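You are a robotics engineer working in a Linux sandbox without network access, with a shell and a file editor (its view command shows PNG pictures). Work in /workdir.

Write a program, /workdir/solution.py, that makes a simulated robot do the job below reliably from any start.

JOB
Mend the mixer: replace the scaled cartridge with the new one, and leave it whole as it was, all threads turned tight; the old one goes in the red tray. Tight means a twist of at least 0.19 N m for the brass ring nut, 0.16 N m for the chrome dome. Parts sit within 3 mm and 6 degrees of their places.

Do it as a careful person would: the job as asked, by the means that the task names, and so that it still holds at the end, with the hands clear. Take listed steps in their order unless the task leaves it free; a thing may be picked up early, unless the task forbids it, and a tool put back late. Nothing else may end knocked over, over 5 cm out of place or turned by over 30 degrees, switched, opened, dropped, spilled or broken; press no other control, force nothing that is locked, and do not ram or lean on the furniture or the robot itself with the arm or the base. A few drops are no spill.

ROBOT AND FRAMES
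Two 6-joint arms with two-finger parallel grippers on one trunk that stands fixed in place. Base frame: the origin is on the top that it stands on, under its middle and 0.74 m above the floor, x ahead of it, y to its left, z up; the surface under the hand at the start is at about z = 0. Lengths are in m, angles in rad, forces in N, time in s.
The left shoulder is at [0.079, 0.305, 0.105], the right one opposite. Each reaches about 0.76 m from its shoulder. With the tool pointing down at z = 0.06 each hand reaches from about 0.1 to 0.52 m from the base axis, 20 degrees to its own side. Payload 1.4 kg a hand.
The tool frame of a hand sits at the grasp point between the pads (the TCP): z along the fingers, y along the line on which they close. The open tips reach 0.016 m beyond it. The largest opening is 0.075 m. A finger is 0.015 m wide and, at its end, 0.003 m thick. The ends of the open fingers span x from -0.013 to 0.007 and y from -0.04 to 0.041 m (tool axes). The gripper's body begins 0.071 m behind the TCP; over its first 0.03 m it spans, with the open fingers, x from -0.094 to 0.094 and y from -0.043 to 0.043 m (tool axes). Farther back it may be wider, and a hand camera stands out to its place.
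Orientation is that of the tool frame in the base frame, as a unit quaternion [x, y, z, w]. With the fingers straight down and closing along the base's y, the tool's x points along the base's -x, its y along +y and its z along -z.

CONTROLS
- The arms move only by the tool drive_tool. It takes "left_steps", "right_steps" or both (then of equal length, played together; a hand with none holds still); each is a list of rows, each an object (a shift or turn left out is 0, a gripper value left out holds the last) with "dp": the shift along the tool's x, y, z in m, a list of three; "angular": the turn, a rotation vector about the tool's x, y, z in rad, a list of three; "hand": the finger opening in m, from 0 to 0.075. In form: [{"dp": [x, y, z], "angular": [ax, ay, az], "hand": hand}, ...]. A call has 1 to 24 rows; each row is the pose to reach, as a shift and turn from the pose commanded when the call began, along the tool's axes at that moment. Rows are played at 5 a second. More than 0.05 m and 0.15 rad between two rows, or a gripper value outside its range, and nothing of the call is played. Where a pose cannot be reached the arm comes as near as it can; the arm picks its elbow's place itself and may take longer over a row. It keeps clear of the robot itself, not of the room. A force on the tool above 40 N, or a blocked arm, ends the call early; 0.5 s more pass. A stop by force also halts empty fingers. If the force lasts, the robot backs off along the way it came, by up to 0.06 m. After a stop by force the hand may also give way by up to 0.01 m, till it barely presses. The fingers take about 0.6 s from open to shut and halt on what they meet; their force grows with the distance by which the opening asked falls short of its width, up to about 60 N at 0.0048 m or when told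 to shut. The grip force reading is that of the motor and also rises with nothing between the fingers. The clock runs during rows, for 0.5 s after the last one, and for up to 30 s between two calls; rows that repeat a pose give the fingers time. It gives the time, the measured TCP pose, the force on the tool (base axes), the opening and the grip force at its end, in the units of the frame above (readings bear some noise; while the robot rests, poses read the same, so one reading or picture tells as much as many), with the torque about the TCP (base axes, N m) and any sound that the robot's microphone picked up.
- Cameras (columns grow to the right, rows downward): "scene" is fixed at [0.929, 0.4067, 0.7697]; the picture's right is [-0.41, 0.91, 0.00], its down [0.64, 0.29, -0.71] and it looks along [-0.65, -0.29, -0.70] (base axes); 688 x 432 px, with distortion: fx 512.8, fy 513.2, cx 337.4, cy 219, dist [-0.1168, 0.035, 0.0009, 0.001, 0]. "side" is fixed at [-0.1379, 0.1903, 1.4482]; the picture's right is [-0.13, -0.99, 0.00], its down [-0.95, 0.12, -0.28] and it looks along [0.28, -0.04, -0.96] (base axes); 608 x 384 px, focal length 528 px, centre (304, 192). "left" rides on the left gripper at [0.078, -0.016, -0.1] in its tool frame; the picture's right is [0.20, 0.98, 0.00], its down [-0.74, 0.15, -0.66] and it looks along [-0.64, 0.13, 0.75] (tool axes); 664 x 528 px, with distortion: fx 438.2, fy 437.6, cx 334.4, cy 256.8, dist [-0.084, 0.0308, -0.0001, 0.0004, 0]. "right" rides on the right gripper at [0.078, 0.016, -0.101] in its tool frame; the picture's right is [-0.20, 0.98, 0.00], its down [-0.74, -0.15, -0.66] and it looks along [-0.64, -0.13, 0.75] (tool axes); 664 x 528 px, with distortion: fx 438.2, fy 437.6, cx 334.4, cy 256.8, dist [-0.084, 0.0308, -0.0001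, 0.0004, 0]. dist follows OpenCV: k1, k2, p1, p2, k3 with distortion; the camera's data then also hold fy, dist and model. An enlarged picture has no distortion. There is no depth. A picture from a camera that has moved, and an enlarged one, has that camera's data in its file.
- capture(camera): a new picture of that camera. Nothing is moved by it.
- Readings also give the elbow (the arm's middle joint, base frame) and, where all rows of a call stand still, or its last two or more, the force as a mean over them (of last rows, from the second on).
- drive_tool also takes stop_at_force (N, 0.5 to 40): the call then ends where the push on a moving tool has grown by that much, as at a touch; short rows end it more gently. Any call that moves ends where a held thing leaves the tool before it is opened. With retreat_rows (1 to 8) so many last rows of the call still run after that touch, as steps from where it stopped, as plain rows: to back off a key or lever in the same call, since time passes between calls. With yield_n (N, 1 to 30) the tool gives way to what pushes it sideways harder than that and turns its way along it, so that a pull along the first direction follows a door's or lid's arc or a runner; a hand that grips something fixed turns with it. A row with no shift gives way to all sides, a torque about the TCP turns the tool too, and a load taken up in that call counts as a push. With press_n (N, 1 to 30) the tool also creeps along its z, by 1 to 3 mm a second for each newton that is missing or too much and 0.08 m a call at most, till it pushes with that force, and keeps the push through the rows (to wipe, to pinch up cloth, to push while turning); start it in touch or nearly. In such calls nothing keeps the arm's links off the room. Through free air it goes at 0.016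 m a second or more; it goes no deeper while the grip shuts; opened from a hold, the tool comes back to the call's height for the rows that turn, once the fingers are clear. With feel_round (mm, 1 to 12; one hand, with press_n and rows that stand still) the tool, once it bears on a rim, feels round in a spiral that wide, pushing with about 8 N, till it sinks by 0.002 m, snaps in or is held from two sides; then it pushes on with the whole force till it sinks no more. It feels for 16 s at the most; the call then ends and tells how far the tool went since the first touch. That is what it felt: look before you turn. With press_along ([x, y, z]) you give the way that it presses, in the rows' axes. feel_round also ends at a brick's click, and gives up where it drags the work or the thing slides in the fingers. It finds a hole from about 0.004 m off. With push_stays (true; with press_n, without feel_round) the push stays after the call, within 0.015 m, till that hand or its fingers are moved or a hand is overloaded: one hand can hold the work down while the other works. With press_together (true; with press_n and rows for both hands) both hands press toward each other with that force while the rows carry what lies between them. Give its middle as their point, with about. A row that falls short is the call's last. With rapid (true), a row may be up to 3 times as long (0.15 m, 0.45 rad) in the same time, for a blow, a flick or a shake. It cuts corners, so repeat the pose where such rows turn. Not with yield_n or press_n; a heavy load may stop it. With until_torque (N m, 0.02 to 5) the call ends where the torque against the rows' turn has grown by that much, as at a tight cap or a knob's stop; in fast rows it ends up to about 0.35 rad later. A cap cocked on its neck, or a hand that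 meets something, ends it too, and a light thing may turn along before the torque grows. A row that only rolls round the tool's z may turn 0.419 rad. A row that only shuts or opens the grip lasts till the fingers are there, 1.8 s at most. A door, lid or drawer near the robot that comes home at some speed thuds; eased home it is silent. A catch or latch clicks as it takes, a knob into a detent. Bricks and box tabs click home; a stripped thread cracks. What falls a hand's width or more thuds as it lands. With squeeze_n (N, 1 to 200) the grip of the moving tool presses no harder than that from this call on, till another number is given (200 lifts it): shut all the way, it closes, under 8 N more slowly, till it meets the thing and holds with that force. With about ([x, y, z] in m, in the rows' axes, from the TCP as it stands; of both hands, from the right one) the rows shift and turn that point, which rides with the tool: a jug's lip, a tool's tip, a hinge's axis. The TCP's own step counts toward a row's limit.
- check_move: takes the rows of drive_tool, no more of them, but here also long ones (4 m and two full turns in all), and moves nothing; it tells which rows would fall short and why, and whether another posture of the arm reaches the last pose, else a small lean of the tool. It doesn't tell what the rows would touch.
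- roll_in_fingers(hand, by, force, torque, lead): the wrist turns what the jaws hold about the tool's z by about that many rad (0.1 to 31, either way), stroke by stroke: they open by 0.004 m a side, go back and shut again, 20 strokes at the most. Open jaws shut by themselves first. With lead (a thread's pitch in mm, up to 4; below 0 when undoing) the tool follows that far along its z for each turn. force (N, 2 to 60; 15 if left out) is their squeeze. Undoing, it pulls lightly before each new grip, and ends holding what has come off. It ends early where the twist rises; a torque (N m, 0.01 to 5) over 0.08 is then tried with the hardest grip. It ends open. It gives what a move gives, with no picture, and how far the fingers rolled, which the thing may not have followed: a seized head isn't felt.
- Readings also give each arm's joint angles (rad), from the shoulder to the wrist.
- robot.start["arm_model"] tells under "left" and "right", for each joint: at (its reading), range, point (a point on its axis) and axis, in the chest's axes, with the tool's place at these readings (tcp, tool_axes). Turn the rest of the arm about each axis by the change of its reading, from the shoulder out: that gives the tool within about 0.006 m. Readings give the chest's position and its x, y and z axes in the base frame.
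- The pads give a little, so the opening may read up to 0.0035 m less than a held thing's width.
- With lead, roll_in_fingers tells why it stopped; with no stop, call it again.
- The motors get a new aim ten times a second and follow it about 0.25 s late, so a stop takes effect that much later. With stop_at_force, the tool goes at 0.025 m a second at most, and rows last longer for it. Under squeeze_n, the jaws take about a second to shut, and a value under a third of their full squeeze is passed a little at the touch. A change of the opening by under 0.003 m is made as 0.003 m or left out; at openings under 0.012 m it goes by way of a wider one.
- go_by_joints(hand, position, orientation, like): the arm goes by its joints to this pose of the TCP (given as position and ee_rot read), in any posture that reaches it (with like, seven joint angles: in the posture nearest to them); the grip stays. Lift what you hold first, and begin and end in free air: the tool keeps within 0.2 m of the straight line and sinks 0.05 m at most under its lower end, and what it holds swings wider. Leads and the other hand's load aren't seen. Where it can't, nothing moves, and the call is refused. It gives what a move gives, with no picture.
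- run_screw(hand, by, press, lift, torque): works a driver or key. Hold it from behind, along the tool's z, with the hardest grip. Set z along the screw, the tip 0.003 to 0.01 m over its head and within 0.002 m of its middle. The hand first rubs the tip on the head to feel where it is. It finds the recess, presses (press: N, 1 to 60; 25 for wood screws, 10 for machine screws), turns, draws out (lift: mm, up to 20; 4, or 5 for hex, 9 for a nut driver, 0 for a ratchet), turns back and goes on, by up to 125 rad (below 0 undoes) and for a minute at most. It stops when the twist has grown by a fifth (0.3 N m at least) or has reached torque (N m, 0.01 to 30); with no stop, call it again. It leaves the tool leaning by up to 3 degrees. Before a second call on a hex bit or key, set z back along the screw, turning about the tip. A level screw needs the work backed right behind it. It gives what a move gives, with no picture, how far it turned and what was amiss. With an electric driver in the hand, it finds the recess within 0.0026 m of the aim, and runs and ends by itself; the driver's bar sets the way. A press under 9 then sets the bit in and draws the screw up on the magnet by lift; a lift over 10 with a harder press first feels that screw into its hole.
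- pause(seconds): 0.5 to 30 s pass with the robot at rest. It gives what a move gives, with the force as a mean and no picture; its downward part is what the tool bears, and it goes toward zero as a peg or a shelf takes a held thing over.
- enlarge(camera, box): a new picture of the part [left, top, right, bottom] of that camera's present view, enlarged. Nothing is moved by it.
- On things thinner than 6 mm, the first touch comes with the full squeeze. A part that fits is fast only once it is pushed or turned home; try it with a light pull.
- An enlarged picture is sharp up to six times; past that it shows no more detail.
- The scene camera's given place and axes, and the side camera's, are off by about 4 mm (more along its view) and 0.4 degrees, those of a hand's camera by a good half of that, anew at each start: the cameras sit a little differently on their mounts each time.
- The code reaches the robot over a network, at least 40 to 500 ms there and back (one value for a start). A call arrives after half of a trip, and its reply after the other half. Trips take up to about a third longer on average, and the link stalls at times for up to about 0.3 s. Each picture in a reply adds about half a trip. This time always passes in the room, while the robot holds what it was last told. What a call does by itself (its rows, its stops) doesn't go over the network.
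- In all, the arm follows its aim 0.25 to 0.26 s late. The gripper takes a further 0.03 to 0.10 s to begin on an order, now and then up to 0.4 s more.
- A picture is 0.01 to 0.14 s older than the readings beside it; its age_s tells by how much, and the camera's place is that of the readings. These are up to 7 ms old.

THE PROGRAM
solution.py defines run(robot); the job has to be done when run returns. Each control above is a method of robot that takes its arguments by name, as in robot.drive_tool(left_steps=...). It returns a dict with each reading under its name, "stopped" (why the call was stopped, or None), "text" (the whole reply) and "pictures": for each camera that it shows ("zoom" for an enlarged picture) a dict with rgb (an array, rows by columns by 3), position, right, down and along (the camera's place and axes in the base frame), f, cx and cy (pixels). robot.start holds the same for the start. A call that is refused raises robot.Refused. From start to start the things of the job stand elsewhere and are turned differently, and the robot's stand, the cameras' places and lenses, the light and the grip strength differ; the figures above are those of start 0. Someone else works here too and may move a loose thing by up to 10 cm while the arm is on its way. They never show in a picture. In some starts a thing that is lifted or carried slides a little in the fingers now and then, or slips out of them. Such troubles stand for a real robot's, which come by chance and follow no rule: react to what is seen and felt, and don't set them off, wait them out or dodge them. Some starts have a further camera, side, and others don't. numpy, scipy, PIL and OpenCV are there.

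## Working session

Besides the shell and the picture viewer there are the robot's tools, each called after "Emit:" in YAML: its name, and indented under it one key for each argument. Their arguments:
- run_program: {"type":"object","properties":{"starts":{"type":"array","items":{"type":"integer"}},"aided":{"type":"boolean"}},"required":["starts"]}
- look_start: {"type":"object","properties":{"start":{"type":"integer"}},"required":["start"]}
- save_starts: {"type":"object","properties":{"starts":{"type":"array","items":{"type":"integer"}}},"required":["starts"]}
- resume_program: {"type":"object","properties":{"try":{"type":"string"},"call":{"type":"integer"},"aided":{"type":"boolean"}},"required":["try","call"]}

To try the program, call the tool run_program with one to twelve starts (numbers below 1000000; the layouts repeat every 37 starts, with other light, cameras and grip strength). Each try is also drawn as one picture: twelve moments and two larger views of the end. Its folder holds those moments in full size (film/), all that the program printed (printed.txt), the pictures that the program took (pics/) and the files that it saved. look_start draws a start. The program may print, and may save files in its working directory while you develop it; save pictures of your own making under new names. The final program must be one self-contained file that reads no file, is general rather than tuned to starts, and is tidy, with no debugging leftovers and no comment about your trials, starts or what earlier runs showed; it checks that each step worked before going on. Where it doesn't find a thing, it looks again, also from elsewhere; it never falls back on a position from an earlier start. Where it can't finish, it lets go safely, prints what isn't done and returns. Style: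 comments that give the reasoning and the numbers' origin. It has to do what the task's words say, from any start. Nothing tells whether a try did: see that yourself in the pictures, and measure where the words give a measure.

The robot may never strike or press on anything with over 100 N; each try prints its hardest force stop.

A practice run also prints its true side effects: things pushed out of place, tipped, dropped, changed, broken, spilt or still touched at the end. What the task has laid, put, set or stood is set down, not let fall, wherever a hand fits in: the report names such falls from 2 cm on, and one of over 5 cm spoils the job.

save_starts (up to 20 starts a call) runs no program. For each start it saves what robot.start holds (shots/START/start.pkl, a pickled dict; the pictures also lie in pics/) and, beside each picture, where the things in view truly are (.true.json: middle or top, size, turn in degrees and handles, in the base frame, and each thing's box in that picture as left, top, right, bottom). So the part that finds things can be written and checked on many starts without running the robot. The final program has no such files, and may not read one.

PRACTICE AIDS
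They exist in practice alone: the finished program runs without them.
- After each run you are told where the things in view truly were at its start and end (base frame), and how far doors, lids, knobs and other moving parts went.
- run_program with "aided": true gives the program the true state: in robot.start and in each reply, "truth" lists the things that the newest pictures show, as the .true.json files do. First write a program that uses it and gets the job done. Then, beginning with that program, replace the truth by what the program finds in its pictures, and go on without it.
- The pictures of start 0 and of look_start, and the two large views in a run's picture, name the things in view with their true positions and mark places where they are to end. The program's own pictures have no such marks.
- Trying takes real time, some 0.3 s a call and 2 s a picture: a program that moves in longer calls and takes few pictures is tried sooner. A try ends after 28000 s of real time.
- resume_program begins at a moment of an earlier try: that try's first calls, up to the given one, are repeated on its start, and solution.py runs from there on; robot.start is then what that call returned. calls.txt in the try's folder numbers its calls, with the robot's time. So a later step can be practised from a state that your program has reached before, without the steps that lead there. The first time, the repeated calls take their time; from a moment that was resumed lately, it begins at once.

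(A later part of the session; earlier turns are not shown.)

```bash
cd /workdir; ls; wc -l src/*; cat src/p1_base.py
```

```text
build.py
c1.py
c2.py
c3.py
dev
dev_common.py
dev_tail.py
lib1.py
lib2.py
m.png
m2.png
mk.py
mock.py
mont.py
old
pics
runs
shots
solution.py
src
start0
t1.py
tab.py
vis.py
x12.pkl
x13.pkl
x14.pkl
   718 src/p1_base.py
    57 src/p2_views.py
   194 src/p3_calib.py
   222 src/p4_parts.py
   597 src/p5_bench.py
   839 src/p6_job.py
  2627 total
"""Mend the mixer: swap its scaled cartridge for the new one and put it together again.

The lever, the dome, the ring nut and the old cartridge come off in turn.  The first three wait
on the board and the old cartridge goes in the tray; then all goes back in the reverse order.

One hand does the work, guided by its own camera.  The fits allow about 2 mm, but the joint
readings are some degrees off, so the arm is first calibrated against the board and the mixer's
base plate.  After that each part is measured in a picture right before it is gripped, and once
more in the fingers before it is fitted.  A part that is moved or dropped is searched for, and
stood up again if it has toppled.

Lengths are in m and angles in rad, unless said otherwise.
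"""
import copy
import math
from contextlib import suppress
from functools import cached_property, lru_cache
from itertools import islice

import cv2
import numpy as np
from scipy.spatial import ConvexHull
from scipy.spatial.transform import Rotation

MM = 1e-3
UP = np.array([0.0, 0.0, 1.0])


class GiveUp(Exception):
    """The job cannot go on."""


class Mishap(Exception):
    """A step went wrong, but may be tried again."""


# ---------------------------------------------------------------------------- geometry

def unit(v):
    v = np.asarray(v, float)
    return v / (np.linalg.norm(v, axis=-1, keepdims=True) + 1e-12)


def wrap(angle, period=2 * math.pi):
    return (angle + period / 2) % period - period / 2


def turn(vector):
    """Rotation matrix of a rotation vector."""
    return cv2.Rodrigues(np.asarray(vector, float))[0]


def rotvec(matrix):
    return Rotation.from_matrix(matrix).as_rotvec()


def heading(yaw):
    return np.array([math.cos(yaw), math.sin(yaw), 0.0])


def gap(a, b):
    """Distance between two points, seen from above."""
    return math.hypot(a[0] - b[0], a[1] - b[1])


class Pose:
    """A rigid placement: position p and rotation matrix R."""

    def __init__(self, p=(0, 0, 0), R=None):
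        self.p = np.array(p, float)
        self.R = np.eye(3) if R is None else np.array(R, float)

    def __matmul__(self, other):
        return Pose(self.p + self.R @ other.p, self.R @ other.R)

    def __call__(self, points):
        return np.asarray(points, float) @ self.R.T + self.p

    def inv(self):
        return Pose(-self.R.T @ self.p, self.R.T)

    def shifted(self, by):
        return Pose(self.p + by, self.R)

    def raised(self, by):
        return self.shifted(by * UP)

    def turned(self, vector, about=None):
        """Turned by a rotation vector about a point (its own origin if none is given)."""
        about = self.p if about is None else about
        R = turn(vector)
        return Pose(about + R @ (self.p - about), R @ self.R)

    def toward(self, other, share):
        return Pose(self.p + share * (other.p - self.p),
                    turn(share * rotvec(other.R @ self.R.T)) @ self.R)

    def offset(self, other):
        """Distance and angle to another pose."""
        return np.linalg.norm(other.p - self.p), np.linalg.norm(rotvec(other.R @ self.R.T))

    @property
    def yaw(self):
        return math.atan2(self.R[1, 0], self.R[0, 0])

    @property
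    def tilt(self):
        return math.acos(np.clip(self.R[2, 2], -1, 1))


def standing(p, yaw=0.0):
    return Pose(p, turn(yaw * UP))


def pointing_down(p, yaw, lean=0.0):
    """Tool pose with the fingers down, leaning toward `yaw`, the way its camera then looks."""
    return Pose(p, turn(yaw * UP) @ turn([0, -lean, 0]) @ np.diag([-1.0, 1.0, -1.0]))


def box(x, y, z):
    """Corners of the box with these ranges."""
    return np.array([(a, b, c) for a in x for b in y for c in z], float)


def grid(*ranges):
    """All combinations of the values in these ranges, one a row."""
    return np.stack(np.meshgrid(*ranges, indexing='ij'), -1).reshape(-1, len(ranges))


def lathe(*profile, sides=48):
    """Points of a body of revolution, from (radius, height) pairs."""
    angles = np.arange(sides) * 2 * math.pi / sides
    return np.array([(r * math.cos(a), r * math.sin(a), z) for r, z in profile for a in angles])


def along_lines(corners, step, closed=False):
    """Points spaced along a chain of straight lines, and their tangents."""
    corners = np.array(corners, float)
    points, tangents = [], []
    for a, b in zip(corners, np.roll(corners, -1, 0) if closed else corners[1:]):
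        count = math.ceil(np.linalg.norm(b - a) / step)
        points.append(a + np.outer((np.arange(count) + 0.5) / count, b - a))
        tangents.append(np.tile((b - a) / count, (count, 1)))
    return np.concatenate(points), np.concatenate(tangents)


class Solid:
    """Convex hull of some points, for tests of what hides or touches what."""

    def __init__(self, points):
        self.hull = ConvexHull(points)
        planes = np.unique(np.round(self.hull.equations, 5), axis=0)
        self.normals, self.levels = planes[:, :3], planes[:, 3]

    def edges(self):
        """Each edge's two ends, and the normals of the two faces that meet in it."""
        hull = self.hull
        for face, neighbours in enumerate(hull.neighbors):
            for k, other in enumerate(neighbours):
                normals = hull.equations[[face, other], :3]
                if other > face and normals[0] @ normals[1] < 0.9999:
                    yield hull.points[np.delete(hull.simplices[face], k)], normals

    def distance(self, points):
        """A lower bound of each point's distance; negative inside."""
        return (points @ self.normals.T + self.levels).max(1)

    def span(self, eye, points, grown=0.0):
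        """Where each line of sight enters and leaves the solid, grown by that much all round."""
        outside = self.normals @ eye + self.levels - grown
        rate = (points - eye) @ self.normals.T
        with np.errstate(divide='ignore', invalid='ignore'):
            crossing = -outside / rate
        return (np.where(rate < 0, crossing, 0.0).max(1, initial=0.0),
                np.where(rate >= 0, crossing, 1.0).min(1, initial=1.0))

    def hides(self, eye, points, grown=0.0):
        return np.less(*self.span(eye, points, grown))


class Shape:
    """A rigid body of convex solids, with rings marked on it and maybe a bore; given in mm."""

    def __init__(self, *solids, rings=(), bore=None):
        self.solids = [Solid(np.array(points) * MM) for points in solids]
        self.bore = None if bore is None else Solid(bore * MM)
        self.rings = [np.array(ring) * MM for ring in rings]
        self.corners = np.concatenate([s.hull.points[s.hull.vertices] for s in self.solids])
        self.bounds = Solid(box(*zip(self.corners.min(0), self.corners.max(0))))

    @cached_property
    def edges(self):
        """Short pieces of all edges: middle, vector, and the normals to both sides."""
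        lines = [(*along_lines(ends, 1.5 * MM), normals)
                 for solid in self.solids for ends, normals in solid.edges()]
        lines += [(*along_lines(ring, 1.5 * MM, True), np.array([UP, UP])) for ring in self.rings]
        points, vectors, normals = zip(*lines)
        counts = [len(piece) for piece in points]
        return np.concatenate(points), np.concatenate(vectors), np.repeat(normals, counts, 0)

    @cached_property
    def probes(self):
        """Points some 6 mm apart along the edges, for tests of clearance."""
        points = np.r_[self.corners, self.edges[0]]
        return points[np.unique(np.round(points / (6 * MM)), axis=0, return_index=True)[1]]

    def hides(self, eye, points, grown=0.0):
        hidden = self.bounds.hides(eye, points, grown)
        near = points[hidden]
        hidden[hidden] = np.any([solid.hides(eye, near, grown) for solid in self.solids], 0)
        return hidden

    def distance(self, points, most=0.05):
        """How near the nearest of the points comes, if nearer than `most`."""
        near = self.bounds.distance(points) < most
        return min(solid.distance(points[near]).min(initial=most) for solid in self.solids)

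    def outline(self, eye):
        """The pieces that show as edges from there: silhouettes, sharp creases and rings."""
        points, vectors, normals = self.edges
        facing = np.einsum('nik,nk->ni', normals, eye - points) > 0
        bend = (normals[:, 0] * normals[:, 1]).sum(1)
        shown = (facing[:, 0] != facing[:, 1]) | (facing[:, 0] & (bend < 0.8)) | (bend == 1)
        points, vectors = points[shown], vectors[shown]
        # The solids are shrunk a little, so that they don't hide their own edges.
        enter, leave = np.stack([solid.span(eye, points, -0.15 * MM) for solid in self.solids], 1)
        hidden = enter < leave
        if self.bore:
            hollow = self.bore.span(eye, points, 0.15 * MM)
            hidden &= (enter < hollow[0]) | (leave > hollow[1])
        return points[~hidden.any(0)], vectors[~hidden.any(0)]


# ---------------------------------------------------------------------------- the arm

TIP = 16.5 * MM     # how far the finger tips reach past the TCP
OPEN = 0.075        # the largest opening
FULL = 200          # the squeeze that sets no limit, in N
OUT_OF_REACH = 'out of reach'

# One finger, in mm and tool axes, y counted outward from its pad.  Traced in the hand
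# camera's pictures: the outer front edge, and the pad's tip and slanting back edge.
FINGER_OUTER = np.array([(6.4, 3.4, 13.1), (6.8, 7.7, -12.8), (6.9, 23.2, -50.2)]) * MM
FINGER_INNER = np.array([(6.2, 0.0, 13.8), (-7.1, 0.0, 13.9), (-50.0, 2.2, -36.5)]) * MM


@lru_cache(maxsize=None)
def hand_shape(opening_mm, camera_y=None):
    """Fingers, their brackets, the gripper's plate and motor, and the camera on its stalk.

    In mm and tool axes, as traced in enlarged side views of the hand.
    """
    waist = [(7, 0, -13), (7, 7.7, -13), (-30, 0, -13), (-30, 7.7, -13)]
    end = waist + box((-7, 6.5), (0, 3.4), (14,)).tolist()
    root = waist + box((-62, 7), (1, 23), (-50,)).tolist()
    bracket = box((-92, 8), (0, 24), (-72, -48))
    solids = [(np.array(piece) + [0, opening_mm / 2, 0]) * [1, side, 1]
              for side in (-1, 1) for piece in (end, root, bracket)]
    solids += [box((-94, 14), (-45, 45), (-84, -66)), box((-92, -12), (-32, 32), (-160, -84))]
    if camera_y is not None:
        camera = box((74, 98), (camera_y - 12, camera_y + 12), (-122, -98))
        solids.append(np.r_[box((-12,), (-3, 3), (-113, -107)), camera])
    return Shape(*solids)


# The arm's foot is a post on a plate, about its first joint; the controller sees their hull.
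FOOT_HULL = Solid(np.r_[box((-36, 36), (-100, 100), (0, 5)), lathe((33, 62), sides=16)] * MM)


class Kinematics:
    """Forward and inverse kinematics of the six moving joints, from the robot's arm model."""

    def __init__(self, start, side):
        model = start['arm_model'][side]
        chest = Pose(start['chest position'], np.array(start['chest axes']).T)
        self.moving = [i for i, (low, high) in enumerate(model['range']) if high > low]
        self.home = np.array(model['at'])[self.moving]
        self.limits = np.array(model['range'])[self.moving]
        self.points = chest(np.array(model['point'])[self.moving])
        self.axes = unit(np.array(model['axis'])[self.moving] @ chest.R.T)
        self.tool = chest @ Pose(model['tcp'], turn(rotvec(np.array(model['tool_axes']).T)))

    def forward(self, q):
        """Tool pose, and a point and the direction of each joint's axis."""
        R, shift = np.eye(3), np.zeros(3)
        points, axes = np.empty((6, 3)), np.empty((6, 3))
        for i in range(6):
            points[i], axes[i] = R @ self.points[i] + shift, R @ self.axes[i]
            R = R @ turn(self.axes[i] * (q[i] - self.home[i]))
            shift = points[i] - R @ self.points[i]
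        return Pose(shift, R) @ self.tool, points, axes

    def inverse(self, goal, seed):
        """Joint angles near the seed that give this pose, limits aside; None if there are none."""
        q = np.array(seed, float)
        for _ in range(30):
            pose, points, axes = self.forward(q)
            error = np.r_[goal.p - pose.p, rotvec(goal.R @ pose.R.T)]
            if np.abs(error).max() < 1e-5:
                return q
            jacobian = np.r_[np.cross(axes, pose.p - points).T, axes.T]
            step = np.linalg.solve(jacobian.T @ jacobian + 1e-6 * np.eye(6), jacobian.T @ error)
            q += step * min(1.0, 0.5 / np.abs(step).max())
        return None

    def room(self, q):
        """How far each joint is from its nearer limit."""
        return np.minimum(q - self.limits[:, 0], self.limits[:, 1] - q)

    def weight(self, q):
        """Gravity torque on each joint.  Rough link masses (kg) do: the sag per N m is fitted."""
        pose, at, axes = self.forward(q)
        centres = np.array([(at[1] + at[2]) / 2, (at[2] + at[3]) / 2, (at[3] + at[4]) / 2,
                            at[5], pose([-0.045, 0, -0.09])])
        loads = np.outer([1.4, 1.0, 0.5, 0.4, 0.8], -9.81 * UP)
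        moments = np.cross(centres[None] - at[:, None], loads[None])
        return (np.einsum('jk,jlk->jl', axes, moments) * np.triu(np.ones((6, 5)), -1)).sum(1)


class Arm:
    """One arm, moved in true poses: each is turned into readings through the error model.

    The model (`errors`) holds each joint's offset, sag per N m and play, a shift and turn of
    the hand on the wrist, the height and tilt of the arm's foot, and a stretch of the space.
    """
    JOINTS, OFFSET = slice(0, 18), slice(0, 6)
    HAND_SHIFT, HAND_TURN = slice(18, 21), slice(21, 24)
    FOOT, STRETCH = slice(24, 27), slice(27, 36)
    PITCH = 3           # the wrist joint that limits how high the hand can point straight down
    SPARE = 0.08        # kept from joint limits: the controller keeps 0.035, friction takes 0.03
    ROW = 0.04, 0.13    # longest row used, a little under the 0.05 m and 0.15 rad allowed

    def __init__(self, robot, side):
        self.robot, self.side = robot, side
        self.kin = Kinematics(robot.start, side)
        self.errors = np.zeros(36)
        self.given_mount = self.kin.tool.inv() @ camera_pose(robot.start['pictures'][side])
        self.mount, self.white = self.given_mount, np.ones(3)
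        self.snapped = False        # whether a catch was heard to take since the last press began
        self.take(robot.start)
        self.aim = self.read        # the pose that the next rows count from

    def hand(self, opening):
        """The shape of the hand with its camera."""
        return hand_shape(round(opening / MM), round(self.given_mount.p[1] / MM))

    def locate(self, read, angles):
< truncated lines 383-451 >
...mits at this pose; below 0 it is out of reach."""
        q = self.joints_for(pose)
        return -1.0 if q is None else self.kin.room(q).min()

    def clearance(self, q, tool, hand):
        """How far the hand keeps from the arm's own foot, shoulder and upper arm (70 mm thick).

        The calibration leaves the foot's place open, but the TCP reads within a few mm of it.
        """
        read, at, _ = self.kin.forward(q)
        points = Pose(read.p, tool.R)(hand.probes)
        rods = np.r_[np.linspace(at[0], at[1], 4), np.linspace(at[1], at[2], 14)]
        return min(np.linalg.norm(points[:, None] - rods, axis=2).min() - 35 * MM,
                   FOOT_HULL.distance(points - at[0] * [1, 1, 0]).min() + 5 * MM)

    def allows(self, *poses):
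        """Whether the controller would take the tool from where it is through these poses."""
        rows = [self.row(self.kin.forward(self.joints_for(pose))[0]) for pose in poses]
        return 'fall short' not in self.robot.check_move(**{self.side + '_steps': rows})['text']

    def bearing(self, point):
        """Direction from the shoulder to a point."""
        away = point - self.kin.points[0]
        return math.atan2(away[1], away[0])

    def leaned(self, pose):
        """The pose, leaned outward about the TCP just as far as the wrist needs."""
        across = np.cross(heading(self.bearing(pose.p)), UP)
        q = None
        for _ in range(12):
            q = self.joints_for(pose, q)
            short = 0.1 if q is None else self.SPARE - self.kin.room(q)[self.PITCH]
            if short < 0.002:
                break
            pose = pose.turned(across * min(0.6 * short, 0.15))
        return pose

    def row(self, read):
        """The row that takes the tool to a pose, given as it would read."""
        step = self.aim.inv() @ read
        return {'dp': step.p.tolist(), 'angular': rotvec(step.R).tolist()}

    def play(self, joints, **options):
        """Drive through these readings, one row each; False if the robot stopped on the way.

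        A path may graze a joint's limit, and is then clipped to it.  A call takes 24 rows at most.
        """
        if any(q is None or self.kin.room(q).min() < -0.25 for q in joints):
            raise Mishap('a move is out of reach')
        poses = [self.kin.forward(np.clip(q, *self.kin.limits.T))[0] for q in joints]
        for first in range(0, len(poses), 24):
            rows = [self.row(pose) for pose in poses[first:first + 24]]
            try:
                self.take(self.robot.drive_tool(**{self.side + '_steps': rows}, **options))
            except self.robot.Refused as refusal:
                raise Mishap(f'a move was refused: {refusal}') from refusal
            self.aim = self.read if self.stopped else poses[first:first + 24][-1]
            if self.stopped:
                return False
        return True

    def follow(self, path, pace=ROW, rest=1, **options):
        """Drive along path(0..1), a curve of true poses, in rows no longer than `pace`."""
        probes = [path(share) for share in np.linspace(0, 1, 9)]
        longest = np.max([a.offset(b) for a, b in zip(probes, probes[1:])], axis=0)
        count = max(1, math.ceil(8 * (longest / pace).max() - 0.01))
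        joints = [self.q]
        for i in range(count):
            joints.append(self.joints_for(path((i + 1) / count), joints[-1]))
        return self.play(joints[1:] + joints[-1:] * rest, **options)

    def push(self, goal, step=2 * MM, rest=2, **options):
        """A slow straight move that may end in contact; the soft joints then do the pressing."""
        start = self.goal
        return self.follow(lambda share: start.toward(goal, share), (step, 0.03), rest, **options)

    def press(self, goal, give, stage=3 * MM):
        """Push toward a goal in stages, till the tool lags by `give`; returns how far it is short.

        The force reading holds too much friction to stop on, but the lag tells: 1 mm is 3 N.
        """
        start, self.snapped = self.goal, False
        way, count = unit(goal.p - start.p), max(1, math.ceil(start.offset(goal)[0] / stage))
        for i in range(count):
            went = self.push(start.toward(goal, (i + 1) / count), rest=1)
            if not went or (self.goal.p - self.pose.p) @ way > give or self.snapped:
                break
        return (goal.p - self.pose.p) @ way

    def ease(self):
        """Stop pushing or pulling, so that the hand stays put when the fingers open."""
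        self.push(self.pose, rest=1)

    def arrived(self, unhindered):
        """After a move through free air, count on from the measured pose, so errors don't add."""
        if not unhindered:
            raise Mishap(f'a move ended early: {self.stopped}')
        self.aim = self.read

    def move(self, goal, step=0.03, **options):
        """A straight move through free air, leaning where the wrist needs it."""
        start, goal = self.goal, self.leaned(goal)
        self.arrived(self.follow(lambda share: self.leaned(start.toward(goal, share)),
                                 (step, 0.1), **options))

    def settle(self, goal, within=0.6 * MM):
        """Move to a pose and make up for the joints' friction, which leaves the tool short."""
        goal = self.leaned(goal)
        for _ in range(4):
            self.move(goal, step=0.01)
            distance, angle = self.pose.offset(goal)
            if distance < within and angle < 0.012:
                break

    def swing(self, q):
        """Go to a posture by the joints, the fingers lifted so as not to dip on the way."""
        start = self.kin.inverse(self.aim, self.q)
        floor = min(self.pose.p[2], self.pose_at(q).p[2], 0.23) - 2 * MM
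        for lift in np.arange(0, 1, 0.1):
            def path(share):
                bow = np.eye(6)[self.PITCH] * lift * math.sin(math.pi * share)
                return self.pose_at(start + share * (q - start) - bow)
            if all(path(share).p[2] > floor for share in np.linspace(0, 1, 13)):
                break
        self.arrived(self.follow(path, (0.035, 0.12), rest=2))

    def fingers(self, width, squeeze=FULL):
        """Open or shut the fingers where the hand is; returns the opening reached."""
        rows = [{'hand': float(width)}] * 4         # they need 0.6 s, and may begin late
        self.take(self.robot.drive_tool(**{self.side + '_steps': rows}, squeeze_n=squeeze))
        if self.stopped:
            self.aim = self.read
        return self.width

    def look(self, at=None, radius=0.0):
        """A picture from the hand camera: all of it, or enlarged round a ball at that place."""
        if at is None:
            picture = self.robot.capture(camera=self.side)['pictures'][self.side]
        else:
            reply = self.robot.enlarge(camera=self.side, box=self.window(at, radius))
            picture = reply['pictures']['zoom']
        # The arm may have crept on since its last reading; the picture's own pose tells.
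        self.locate(camera_pose(picture) @ self.given_mount.inv(), self.q)
        return View(picture, self)

    def window(self, at, radius):
        """The box round a ball in the picture; a fifth of it at least, since more zoom is blur."""
        lens = self.robot.start['pictures'][self.side]
        size = np.array(lens['rgb'].shape[1::-1])
        x, y, depth = (self.pose @ self.mount).inv()(at)
        depth = max(depth, 0.05)
        half = np.clip(lens['f'] * radius / depth / size[1], 0.1, 0.5) * size
        middle = np.array([lens['cx'], lens['cy']]) + lens['f'] * np.array([x, y]) / depth
        middle = np.clip(middle, half, size - half)
        return [int(round(v)) for v in np.r_[middle - half, middle + half]]


# ---------------------------------------------------------------------------- pictures

def camera_pose(picture):
    axes = np.array([picture['right'], picture['down'], picture['along']]).T
    return Pose(picture['position'], turn(rotvec(axes)))


class View:
    """A picture from the hand camera, with the state of the arm that took it."""

    def __init__(self, picture, arm):
        self.rgb = np.asarray(picture['rgb'])
        self.size = np.array(self.rgb.shape[1::-1])
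        self.focal = np.array([picture['f'], picture.get('fy', picture['f'])], float)
        self.centre = np.array([picture['cx'], picture['cy']], float)
        self.distortion = np.array(picture.get('dist', np.zeros(5)), float)
        self.arm, self.q, self.width = arm, arm.q, arm.width
        self.tool, self.slack = arm.pose, np.zeros(6)
        self.hand = hand_shape(round(arm.width / MM))

    @property
    def camera(self):
        return self.tool @ self.arm.mount

    def smooth(self, sigma=0.8):
        return cv2.GaussianBlur((self.rgb / self.arm.white).astype(np.float32), (0, 0), sigma)

    @cached_property
    def off_green(self):
        """Zero on the board, lit or shaded (red 0.8, blue 0.98 of green); higher elsewhere."""
        return self.smooth() @ np.float32([1.25, -2.0, 1.02])

    @cached_property
    def tones(self):
        """The picture on a scale on which shaded edges count nearly as much as lit ones."""
        return np.log(self.smooth() + 25)

    @cached_property
    def grain(self):
        """At each pixel the edge's direction, as cosine and sine of twice its angle.

        The length is near 1 on any clear edge, so strong edges don't outvote faint ones.
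        It falls off below a slope of 0.04 a pixel, where the sensor's noise begins.
        """
        gx, gy = (cv2.Sobel(self.tones, -1, dx, 1 - dx, scale=1 / 8) for dx in (1, 0))
        xx, yy, xy = (gx * gx).sum(2), (gy * gy).sum(2), (gx * gy).sum(2)
        return np.dstack([xx - yy, 2 * xy]) / (xx + yy + np.float32(0.04 ** 2))[..., None]

    @cached_property
    def busy(self):
        """How dense the edges are round each pixel, from 0 on a plain surface up to 1."""
        edges = np.linalg.norm(self.grain, axis=2) > 0.6
        return cv2.GaussianBlur(edges.astype(np.float32), (0, 0), 6)

    @cached_property
    def colours(self):
        """Masks by hue, which shade leaves as it is.

        In (log G/R, log B/G) the board measures (0.23, -0.02), the table (0, 0), the plate
        (0.08, 0.08), the tray (-0.8, -0.1), the new cartridge (0.7, 0.5) and brass (-0.2, -0.5).
        """
        red, green, blue = np.log(self.smooth(1.5) + 4).transpose(2, 0, 1)
        a, b = green - red, blue - green
        masks = {'green': (a - b > 0.13) & (a > 0.11) & (a < 0.38) & (b < 0.1) & (b > -0.18),
                 'red': (a < -0.4) & (b > 0.5 * a),
                 'blue': (a > 0.25) & (b > 0.22),
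                 'brass': (a < -0.03) & (a > -0.5) & (b < -0.25)}
        return {name: cv2.medianBlur(mask.astype(np.uint8), 5) for name, mask in masks.items()}

    def distort(self, flat):
        """OpenCV's lens model, held back far outside the picture, where it would fold over."""
        x, y = flat[..., 0], flat[..., 1]
        k1, k2, p1, p2 = self.distortion[:4]
        r2 = np.minimum(x * x + y * y, 2.0)
        radial = 1 + k1 * r2 + k2 * r2 * r2
        return np.stack([x * radial + 2 * p1 * x * y + p2 * (r2 + 2 * x * x),
                         y * radial + 2 * p2 * x * y + p1 * (r2 + 2 * y * y)], -1)

    def project(self, points):
        local = self.camera.inv()(points)
        flat = local[..., :2] / np.maximum(local[..., 2:], 1e-3)
        return self.centre + self.focal * self.distort(flat)

    def rays(self, pixels):
        """The directions in which the pixels look."""
        flat = bent = (pixels - self.centre) / self.focal
        for _ in range(4):
            flat = flat + bent - self.distort(flat)
        return np.c_[flat, np.ones(len(flat))] @ self.camera.R.T

    def on_level(self, pixels, z):
        """The points at this height that the pixels show."""
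        rays, eye = self.rays(pixels), self.camera.p
        return eye + rays * ((z - eye[2]) / np.minimum(rays[:, 2], -0.05))[:, None]

    def sample(self, image, pixels):
        """Interpolated values of an image at any array of pixels."""
        flat = pixels.reshape(-1, 2).astype(np.float32)
        # OpenCV takes no maps with over 32767 rows or columns, so the list is folded.
        padded = np.r_[flat, np.zeros((512 - len(flat) % 512, 2), np.float32)]
        values = cv2.remap(image, padded.reshape(-1, 512, 2), None, cv2.INTER_LINEAR,
                           borderMode=cv2.BORDER_REPLICATE)
        return values.reshape(-1, *image.shape[2:])[:len(flat)].reshape(
            pixels.shape[:-1] + image.shape[2:])

    def framed(self, pixels, margin=3):
        return ((pixels > margin) & (pixels < self.size - 1 - margin)).all(-1)

    def sees(self, points, margin=3, clear=1.5 * MM):
        """Which points are in the picture, and not behind the hand itself."""
        seen = self.framed(self.project(points), margin) & (self.camera.inv()(points)[:, 2] > 0.03)
        return seen & ~self.hand.hides(self.arm.mount.p, self.tool.inv()(points), clear)

    def tinted(self, colour, points):
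        """For those of the points that the picture shows: whether they have this colour."""
        return self.sample(self.colours[colour], self.project(points))[self.sees(points)]

    def across(self, points, tangents):
        """Pixels of edge points, and the edges' unit normals in the picture."""
        pixels = self.project(points)
        along = unit(self.project(points + 0.2 * MM * unit(tangents)) - pixels)
        return pixels, np.stack([along[..., 1], -along[..., 0]], -1)

    def slopes(self, points, normals):
        """How far each pixel moves along its normal, per m that its point moves."""
        moved = self.project(points[:, None] + 0.1 * MM * np.eye(3))
        return np.einsum('nik,nk->ni', moved - self.project(points)[:, None], normals) / (0.1 * MM)

    def profiles(self, image, pixels, normals, reach, breadth=2):
        """The image's rise per pixel across each edge, at steps of half a pixel."""
        steps = np.arange(-reach - 1, reach + 1.01, 0.5)
        along = np.stack([-normals[:, 1], normals[:, 0]], -1)
        strips = (pixels[:, None, None] + steps[:, None, None] * normals[:, None, None]
                  + np.arange(-breadth, breadth + 1)[:, None] * along[:, None, None])
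        values = self.sample(image, strips).mean(2)
        return steps[1:-1], values[:, 2:] - values[:, :-2]


def best_peaks(steps, rises, merit):
    """For each profile the peak of highest merit: its place, to a part of a pixel, and height."""
    peaks = (rises[:, 1:-1] >= rises[:, 2:]) & (rises[:, 1:-1] >= rises[:, :-2])
    index = np.argmax(peaks * merit[:, 1:-1], 1) + 1
    rows = np.arange(len(index))
    before, top, after = (rises[rows, index + i] for i in (-1, 0, 1))
    vertex = np.clip((before - after) / np.minimum(before - 2 * top + after, -1e-6), -1, 1) / 2
    return steps[index] + vertex * (steps[1] - steps[0]), top * peaks[rows, index - 1]
```

```bash
cd /workdir; sed -n 325,405p src/p1_base.py; cat src/p2_views.py; cat src/p3_calib.py
```

```text
    """
    JOINTS, OFFSET = slice(0, 18), slice(0, 6)
    HAND_SHIFT, HAND_TURN = slice(18, 21), slice(21, 24)
    FOOT, STRETCH = slice(24, 27), slice(27, 36)
    PITCH = 3           # the wrist joint that limits how high the hand can point straight down
    SPARE = 0.08        # kept from joint limits: the controller keeps 0.035, friction takes 0.03
    ROW = 0.04, 0.13    # longest row used, a little under the 0.05 m and 0.15 rad allowed

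    def __init__(self, robot, side):
        self.robot, self.side = robot, side
        self.kin = Kinematics(robot.start, side)
        self.errors = np.zeros(36)
        self.given_mount = self.kin.tool.inv() @ camera_pose(robot.start['pictures'][side])
        self.mount, self.white = self.given_mount, np.ones(3)
        self.snapped = False        # whether a catch was heard to take since the last press began
        self.take(robot.start)
        self.aim = self.read        # the pose that the next rows count from

    def hand(self, opening):
        """The shape of the hand with its camera."""
        return hand_shape(round(opening / MM), round(self.given_mount.p[1] / MM))

    def locate(self, read, angles):
        """The joint angles are given to 1 mrad only, so they are worked out from the pose."""
        q = self.kin.inverse(read, angles)
        self.read, self.q = read, angles if q is None else q

    def take(self, reply):
        """Note the readings in a reply."""
        side = self.side
        axes = Rotation.from_quat(reply[side + '_ee_rot']).as_matrix()
        self.locate(Pose(reply[side + '_position'], axes),
                    np.array(reply[side + '_joint angles'])[self.kin.moving])
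        self.width = reply[side + '_width']
        self.torque = np.array(reply[side + '_wrist_torque'])
        self.stopped = reply.get('stopped')
        if not self.stopped and OUT_OF_REACH in reply.get('text', ''):
            self.stopped = OUT_OF_REACH
        self.snapped |= 'snap' in str(reply.get('heard'))

    def frames(self):
        """The foot's and the hand's errors as poses, and the stretch as a matrix."""
        height, roll, pitch = self.errors[self.FOOT]
        return (Pose(height * UP, turn([roll, pitch, 0])),
                Pose(self.errors[self.HAND_SHIFT], turn(self.errors[self.HAND_TURN])),
                np.eye(3) + self.errors[self.STRETCH].reshape(3, 3))

    def loads(self, q):
        """What offset, sag and play are multiplied by; a tenth of a N m takes up the play."""
        weight = self.kin.weight(q)
        return np.array([np.ones(6), weight, np.tanh(weight / 0.1)])

    def bend(self, q):
        return (self.errors[self.JOINTS].reshape(3, 6) * self.loads(q)).sum(0)

    def pose_at(self, q):
        foot, hand, stretch = self.frames()
        pose = foot @ self.kin.forward(q + self.bend(q))[0] @ hand
        return Pose(self.kin.tool.p + stretch @ (pose.p - self.kin.tool.p), pose.R)

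    def twists(self, q):
        """How the hand moves with each of the errors: (shift at the origin, turn), one a row."""
        tool, points, axes = self.kin.forward(q + self.bend(q))
        joints = np.c_[np.cross(points, axes), axes]
        return np.r_[(self.loads(q)[:, :, None] * joints).reshape(18, 6),
                     np.c_[tool.R.T, np.zeros((3, 3))],
                     np.c_[np.cross(tool.p, tool.R.T), tool.R.T],
                     np.eye(6)[2:5],
                     np.kron(np.eye(6)[:3], (tool.p - self.kin.tool.p)[:, None])]

    @property
    def pose(self):
        """Where the tool truly is."""
        return self.pose_at(self.q)

    @property
    def goal(self):
        """Where the tool is told to be; it differs from `pose` while the hand presses."""
        return self.pose_at(self.kin.inverse(self.aim, self.q))

    def joints_for(self, pose, seed=None):


# ---------------------------------------------------------------------------- where to look from

def postures(arm, toward, count, seed):
    """Random postures (as joint readings) with the hand over the table in a given direction.

    They lie round the one with the upper arm upright, the forearm level and the fingers down.
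    """
    rng = np.random.default_rng(seed)
    swivel = arm.kin.home[0] + arm.bearing(arm.kin.tool.p) - toward
    middle = np.array([swivel, 0.0, 1.7, 1.25, math.pi / 2, 0.0])
    spread = np.array([0.7, 0.7, 0.6, 0.25, 0.7, 1.95])
    return middle + spread * rng.uniform(-1, 1, (count, 6))


def foresee(arm, joints, points, allowed, margin=25):
    """The postures whose tool pose is allowed, and which of the points each would show."""
    view = View(arm.robot.start['pictures'][arm.side], arm)
    kept, shown = [], []
    for q in joints[arm.kin.room(joints).min(1) > arm.SPARE]:
        view.tool = arm.pose_at(q)
        if allowed(view.tool):
            steep = unit(view.camera.p - points)[:, 2] > 0.55       # a grazing look tells little
            kept.append(q)
            shown.append(view.sees(points, margin, 3 * MM) & steep)
    return np.array(kept).reshape(-1, 6), np.array(shown).reshape(-1, len(points))


def covering(joints, shown, count):
    """A few postures that between them show as many of the points as they can."""
    worth, chosen = np.ones(shown.shape[1]), []
    for _ in range(min(count, len(joints))):
        best = np.argmax(shown @ worth)
        chosen.append(joints[best])
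        worth[shown[best]] *= 0.2
    return chosen


def spread_out(joints, traits, count):
    """Postures whose traits are as unlike each other as possible."""
    apart, chosen = np.linalg.norm(traits - traits.sum(0) / max(len(traits), 1), axis=1), []
    for _ in range(min(count, len(joints))):
        best = np.argmax(apart)
        distance = np.linalg.norm(traits - traits[best], axis=1)
        apart = np.minimum(apart, distance) if chosen else distance
        chosen.append(joints[best])
    return chosen


def tour(start, joints):
    """The postures in an order that makes for short moves."""
    left, order = list(joints), []
    while left:
        start = left.pop(int(np.argmin([np.linalg.norm(q - start) for q in left])))
        order.append(start)
    return order


# ---------------------------------------------------------------------------- calibration

SHARED = 4      # so many neighbouring points on an edge share their errors, and count as one


def robust_weights(residuals, scale):
    """Cauchy weights: a residual of several times the scale hardly counts."""
    return 1 / (1 + (residuals / scale) ** 2) / scale ** 2


def fit_mount(arm, views):
    """Find where the camera truly sits on the hand, from the outline of the open fingers.

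    The fingers stay put in all pictures while the background changes, so the mean picture
    shows them dark on an even ground.
    """
    view = copy.copy(views[0])
    view.tool, arm.mount = Pose(), arm.given_mount
    light = np.mean([np.log(v.smooth().mean(2) + 10) for v in views], 0)
    points, tangents = [], []
    for side in (-1, 1):
        for line, sense in ((FINGER_OUTER, 1), (FINGER_INNER, -1)):
            p, t = along_lines((line + [0, view.width / 2, 0]) * [1, side, 1], 2.5 * MM)
            points.append(p)
            tangents.append(t * side * sense)
    points, tangents = np.concatenate(points), np.concatenate(tangents)
    normals = view.across(points, tangents)[1]
    # The mount is some 3 mm off, more along the view: search three times as far, then refine.
    steps = np.arange(-8, 8.1) * MM
    shifts = grid(steps, steps, 1.5 * steps[::2]) @ arm.mount.R.T
    pixels = view.project(points + shifts[:, None])
    contrast = view.sample(light, pixels + 3 * normals) - view.sample(light, pixels - 3 * normals)
    shift = shifts[np.argmax(np.minimum(contrast, 0.4).mean(1))]
    for reach in (5, 3, 2, 2):
        pixels, normals = view.across(points + shift, tangents)
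        steps, rises = view.profiles(light, pixels, normals, reach)
        offsets, heights = best_peaks(steps, rises, rises)
        slopes = view.slopes(points + shift, normals)
        weighted = slopes.T * robust_weights(offsets, reach / 3) * (heights > 0.02)
        shift = shift + np.linalg.solve(weighted @ slopes + np.eye(3), weighted @ offsets)
    if np.median(np.abs(offsets)) > 1:
        raise Mishap('the fingers are not seen clearly enough to calibrate the camera')
    arm.mount = arm.given_mount.shifted(-shift)
    # The fingers are a neutral grey, which tells the colour of the light.
    faces = view.project(grid([6.5 * MM], [-1, 1], np.arange(-45, -20) * MM)
                         * [1, view.width / 2 + 5 * MM, 1] + shift)
    grey = np.sum([v.sample(v.rgb, faces).mean(0) for v in views], 0)
    arm.white = grey / grey.mean()


class Plan:
    """The table seen from above, as a map of cells, from some pictures."""
    CELL = 4 * MM

    def __init__(self, views, middle, reach, level, relief=None):
        steps = np.arange(-reach, reach, self.CELL)
        self.cells = grid(middle[0] + steps, middle[1] + steps, [level])
        if relief:
            self.cells[:, 2] += relief(self.cells)
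        self.views, self.shape = views, (len(steps), len(steps))
        self.seen = np.array([view.sees(self.cells) for view in views])

    def share(self, colour):
        """In what share of the pictures that show a cell it has this colour."""
        hits = [view.sample(view.colours[colour], view.project(self.cells)) for view in self.views]
        return (hits * self.seen).sum(0) / np.maximum(self.seen.sum(0), 1)

    def specks(self, colour):
        """Like `share`, but without the areas of that colour that are too wide to be a part."""
        share = self.share(colour).reshape(self.shape).astype(np.float32)
        narrow = (cv2.GaussianBlur(share, (0, 0), 0.03 / self.CELL) < 0.5).astype(np.uint8)
        return (share * (cv2.distanceTransform(narrow, cv2.DIST_L2, 3) > 0.04 / self.CELL)).ravel()

    def busy(self, unseen):
        """How dense the edges are at each cell, in the picture that shows it plainest."""
        values = [view.sample(view.busy, view.project(self.cells)) for view in self.views]
        return np.where(self.seen.any(0), np.where(self.seen, values, 1).min(0), unseen)

    def blobs(self, evidence):
        """Weight and middle of each patch where the evidence is above zero."""
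        evidence = cv2.GaussianBlur(evidence.reshape(self.shape).astype(np.float32), (0, 0), 1.5)
        count, labels = cv2.connectedComponents((evidence > 0).astype(np.uint8))
        patches = [(evidence * (labels == label)).ravel() for label in range(1, count)]
        return [(patch.sum(), patch @ self.cells / patch.sum()) for patch in patches]

    def rectangle(self, evidence, size):
        """Pose of the rectangle that covers the most evidence, and the mean of it there."""
        evidence = (evidence * self.seen.any(0)).reshape(self.shape).astype(np.float32)
        half = math.ceil(math.hypot(*size) / 2 / self.CELL)
        steps = np.arange(-half, half + 1) * self.CELL
        best = None, -1.0
        for yaw in np.radians(np.arange(0, 180, 2)):
            inset = np.array(size) / 2 - np.abs(grid(steps, steps) @ turn(yaw * UP)[:2, :2])
            mask = np.clip(inset.min(1) / self.CELL + 0.5, 0, 1).reshape(len(steps), -1)
            means = cv2.filter2D(evidence, -1, mask / mask.sum(), borderType=cv2.BORDER_CONSTANT)
            if means.max() > best[1]:
                best = standing(self.cells[means.argmax()] * [1, 1, 0], yaw), means.max()
        return best


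class Landmark:
    """A flat rectangle of known size and height whose edges the arm is calibrated against."""

    def __init__(self, size, level, green_inside, pose):
        self.size, self.level, self.green_inside, self.pose = size, level, green_inside, pose
        corners = np.array([(1, 1, 0), (-1, 1, 0), (-1, -1, 0), (1, -1, 0)]) * [*size, 0] / 2
        self.points, tangents = along_lines(corners + level * UP, sum(size) / 90, closed=True)
        self.tangents = -tangents

    def covers(self, points, margin=0.0):
        return (np.abs(self.pose.inv()(points)[:, :2]) < np.array(self.size) / 2 + margin).all(1)

    def edges(self, view, reach, others):
        """Outline points, their normals in the picture, and how many pixels off the edge is found.

        Also returns how many points should have shown an edge.
        """
        points, rough = self.pose(self.points), reach > 15
        shown = view.sees(points, -reach, 0) if rough else view.sees(points, reach + 3, 3 * MM)
        for other in others:
            shown &= ~other.hides(view.camera.p, points, 2 * MM)
        pixels, normals = view.across(points[shown], self.tangents[shown] @ self.pose.R.T)
        if rough:
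            # Far from the fit, the board's edge is where the last green ends, going outward.
            green = view.colours['green'].astype(np.float32)
            steps, rises = view.profiles(-green, pixels, normals, reach, 1)
            offsets, heights = best_peaks(steps, rises, (rises > 0.3) * (steps + reach + 1))
            beyond = view.on_level(pixels + (offsets + 4)[:, None] * normals, self.level)
            found = (heights > 0.3) & view.sees(beyond, 5, 3 * MM)
        else:
            steps, rises = view.profiles(view.off_green, pixels, normals, reach, 3)
            if self.green_inside:
                # The wooden rim gives a second rise farther out: take the first clear one.
                merit = (rises > 0.45 * rises.max(1, keepdims=True)) * (reach + 1 - steps)
            else:
                merit = rises = -rises
            offsets, heights = best_peaks(steps, rises, merit)
            found = heights > 2.0
        return points[shown][found], normals[found], offsets[found], shown.sum()


# How large each of the arm's errors may be, as a standard deviation, in the order of `Arm.errors`.
# The tool is 2 to 6 degrees off in all.  An offset of the first joint would only turn the whole
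# scene, which does no harm, so it is held at zero.
ERROR_SPREAD = np.r_[np.radians([0.01, 3, 3, 3, 3, 3]),
                     np.radians([0.001, 0.1, 0.3, 0.4, 0.8, 0.3]),
                     [0.003] * 6,
                     [2 * MM] * 3, np.radians([0.3] * 3),
                     4 * MM, np.radians([0.5, 1.2]),
                     [0.007] * 9]
SLACK = np.radians([0.08] * 6)


def calibrate(arm, views, landmarks, reaches, others=()):
    """Fit the arm's errors and the landmarks' places so that all pictures agree (Gauss-Newton).

    Each round looks for the edges within a reach, in pixels.  Each picture also gets a little
    slack of its own in each joint, for what the model lacks.  Returns the share of the
    landmarks' outlines that is then found within a pixel.
    """
    own = len(arm.errors)
    first_view = own + 3 * len(landmarks)
    spread = np.r_[ERROR_SPREAD, np.ones(first_view - own), np.tile(SLACK, len(views))]
    for reach in reaches:
        rows, misses, tried = [], [], 0
        for i, view in enumerate(views):
            twists = arm.twists(view.q + view.slack)
            for k, landmark in enumerate(landmarks):
                points, normals, offsets, count = landmark.edges(view, reach, others)
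                slopes = view.slopes(points, normals)
                spin = np.cross(points - landmark.pose.p, slopes)[:, 2]
                row = np.zeros((len(points), len(spread)))
                row[:, :own] = -np.c_[slopes, np.cross(points, slopes)] @ twists.T
                row[:, own + 3 * k:][:, :3] = np.c_[slopes[:, :2], spin]
                row[:, first_view + 6 * i:][:, :6] = row[:, :6]
                rows.append(row)
                misses.append(offsets)
                tried += count
        rows, misses = np.concatenate(rows), np.concatenate(misses)
        now = np.concatenate([arm.errors, np.zeros(first_view - own), *[v.slack for v in views]])
        step = np.zeros(len(spread))
        for scale in np.geomspace(reach / 2, max(reach / 12, 0.7), 6):
            weighted = rows.T * robust_weights(misses - rows @ step, scale) / SHARED
            step = np.linalg.solve(weighted @ rows + np.diag(spread ** -2),
                                   weighted @ misses - now / spread ** 2)
        arm.errors = arm.errors + step[:own]
        for landmark, (x, y, yaw) in zip(landmarks, step[own:first_view].reshape(-1, 3)):
            landmark.pose = landmark.pose.turned(yaw * UP).shifted([x, y, 0])
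        for view, slack in zip(views, step[first_view:].reshape(-1, 6)):
            view.slack = view.slack + slack
            view.tool = arm.pose_at(view.q + view.slack)
    return np.sum(np.abs(misses - rows @ step) < 1.0) / max(tried, 1)
```

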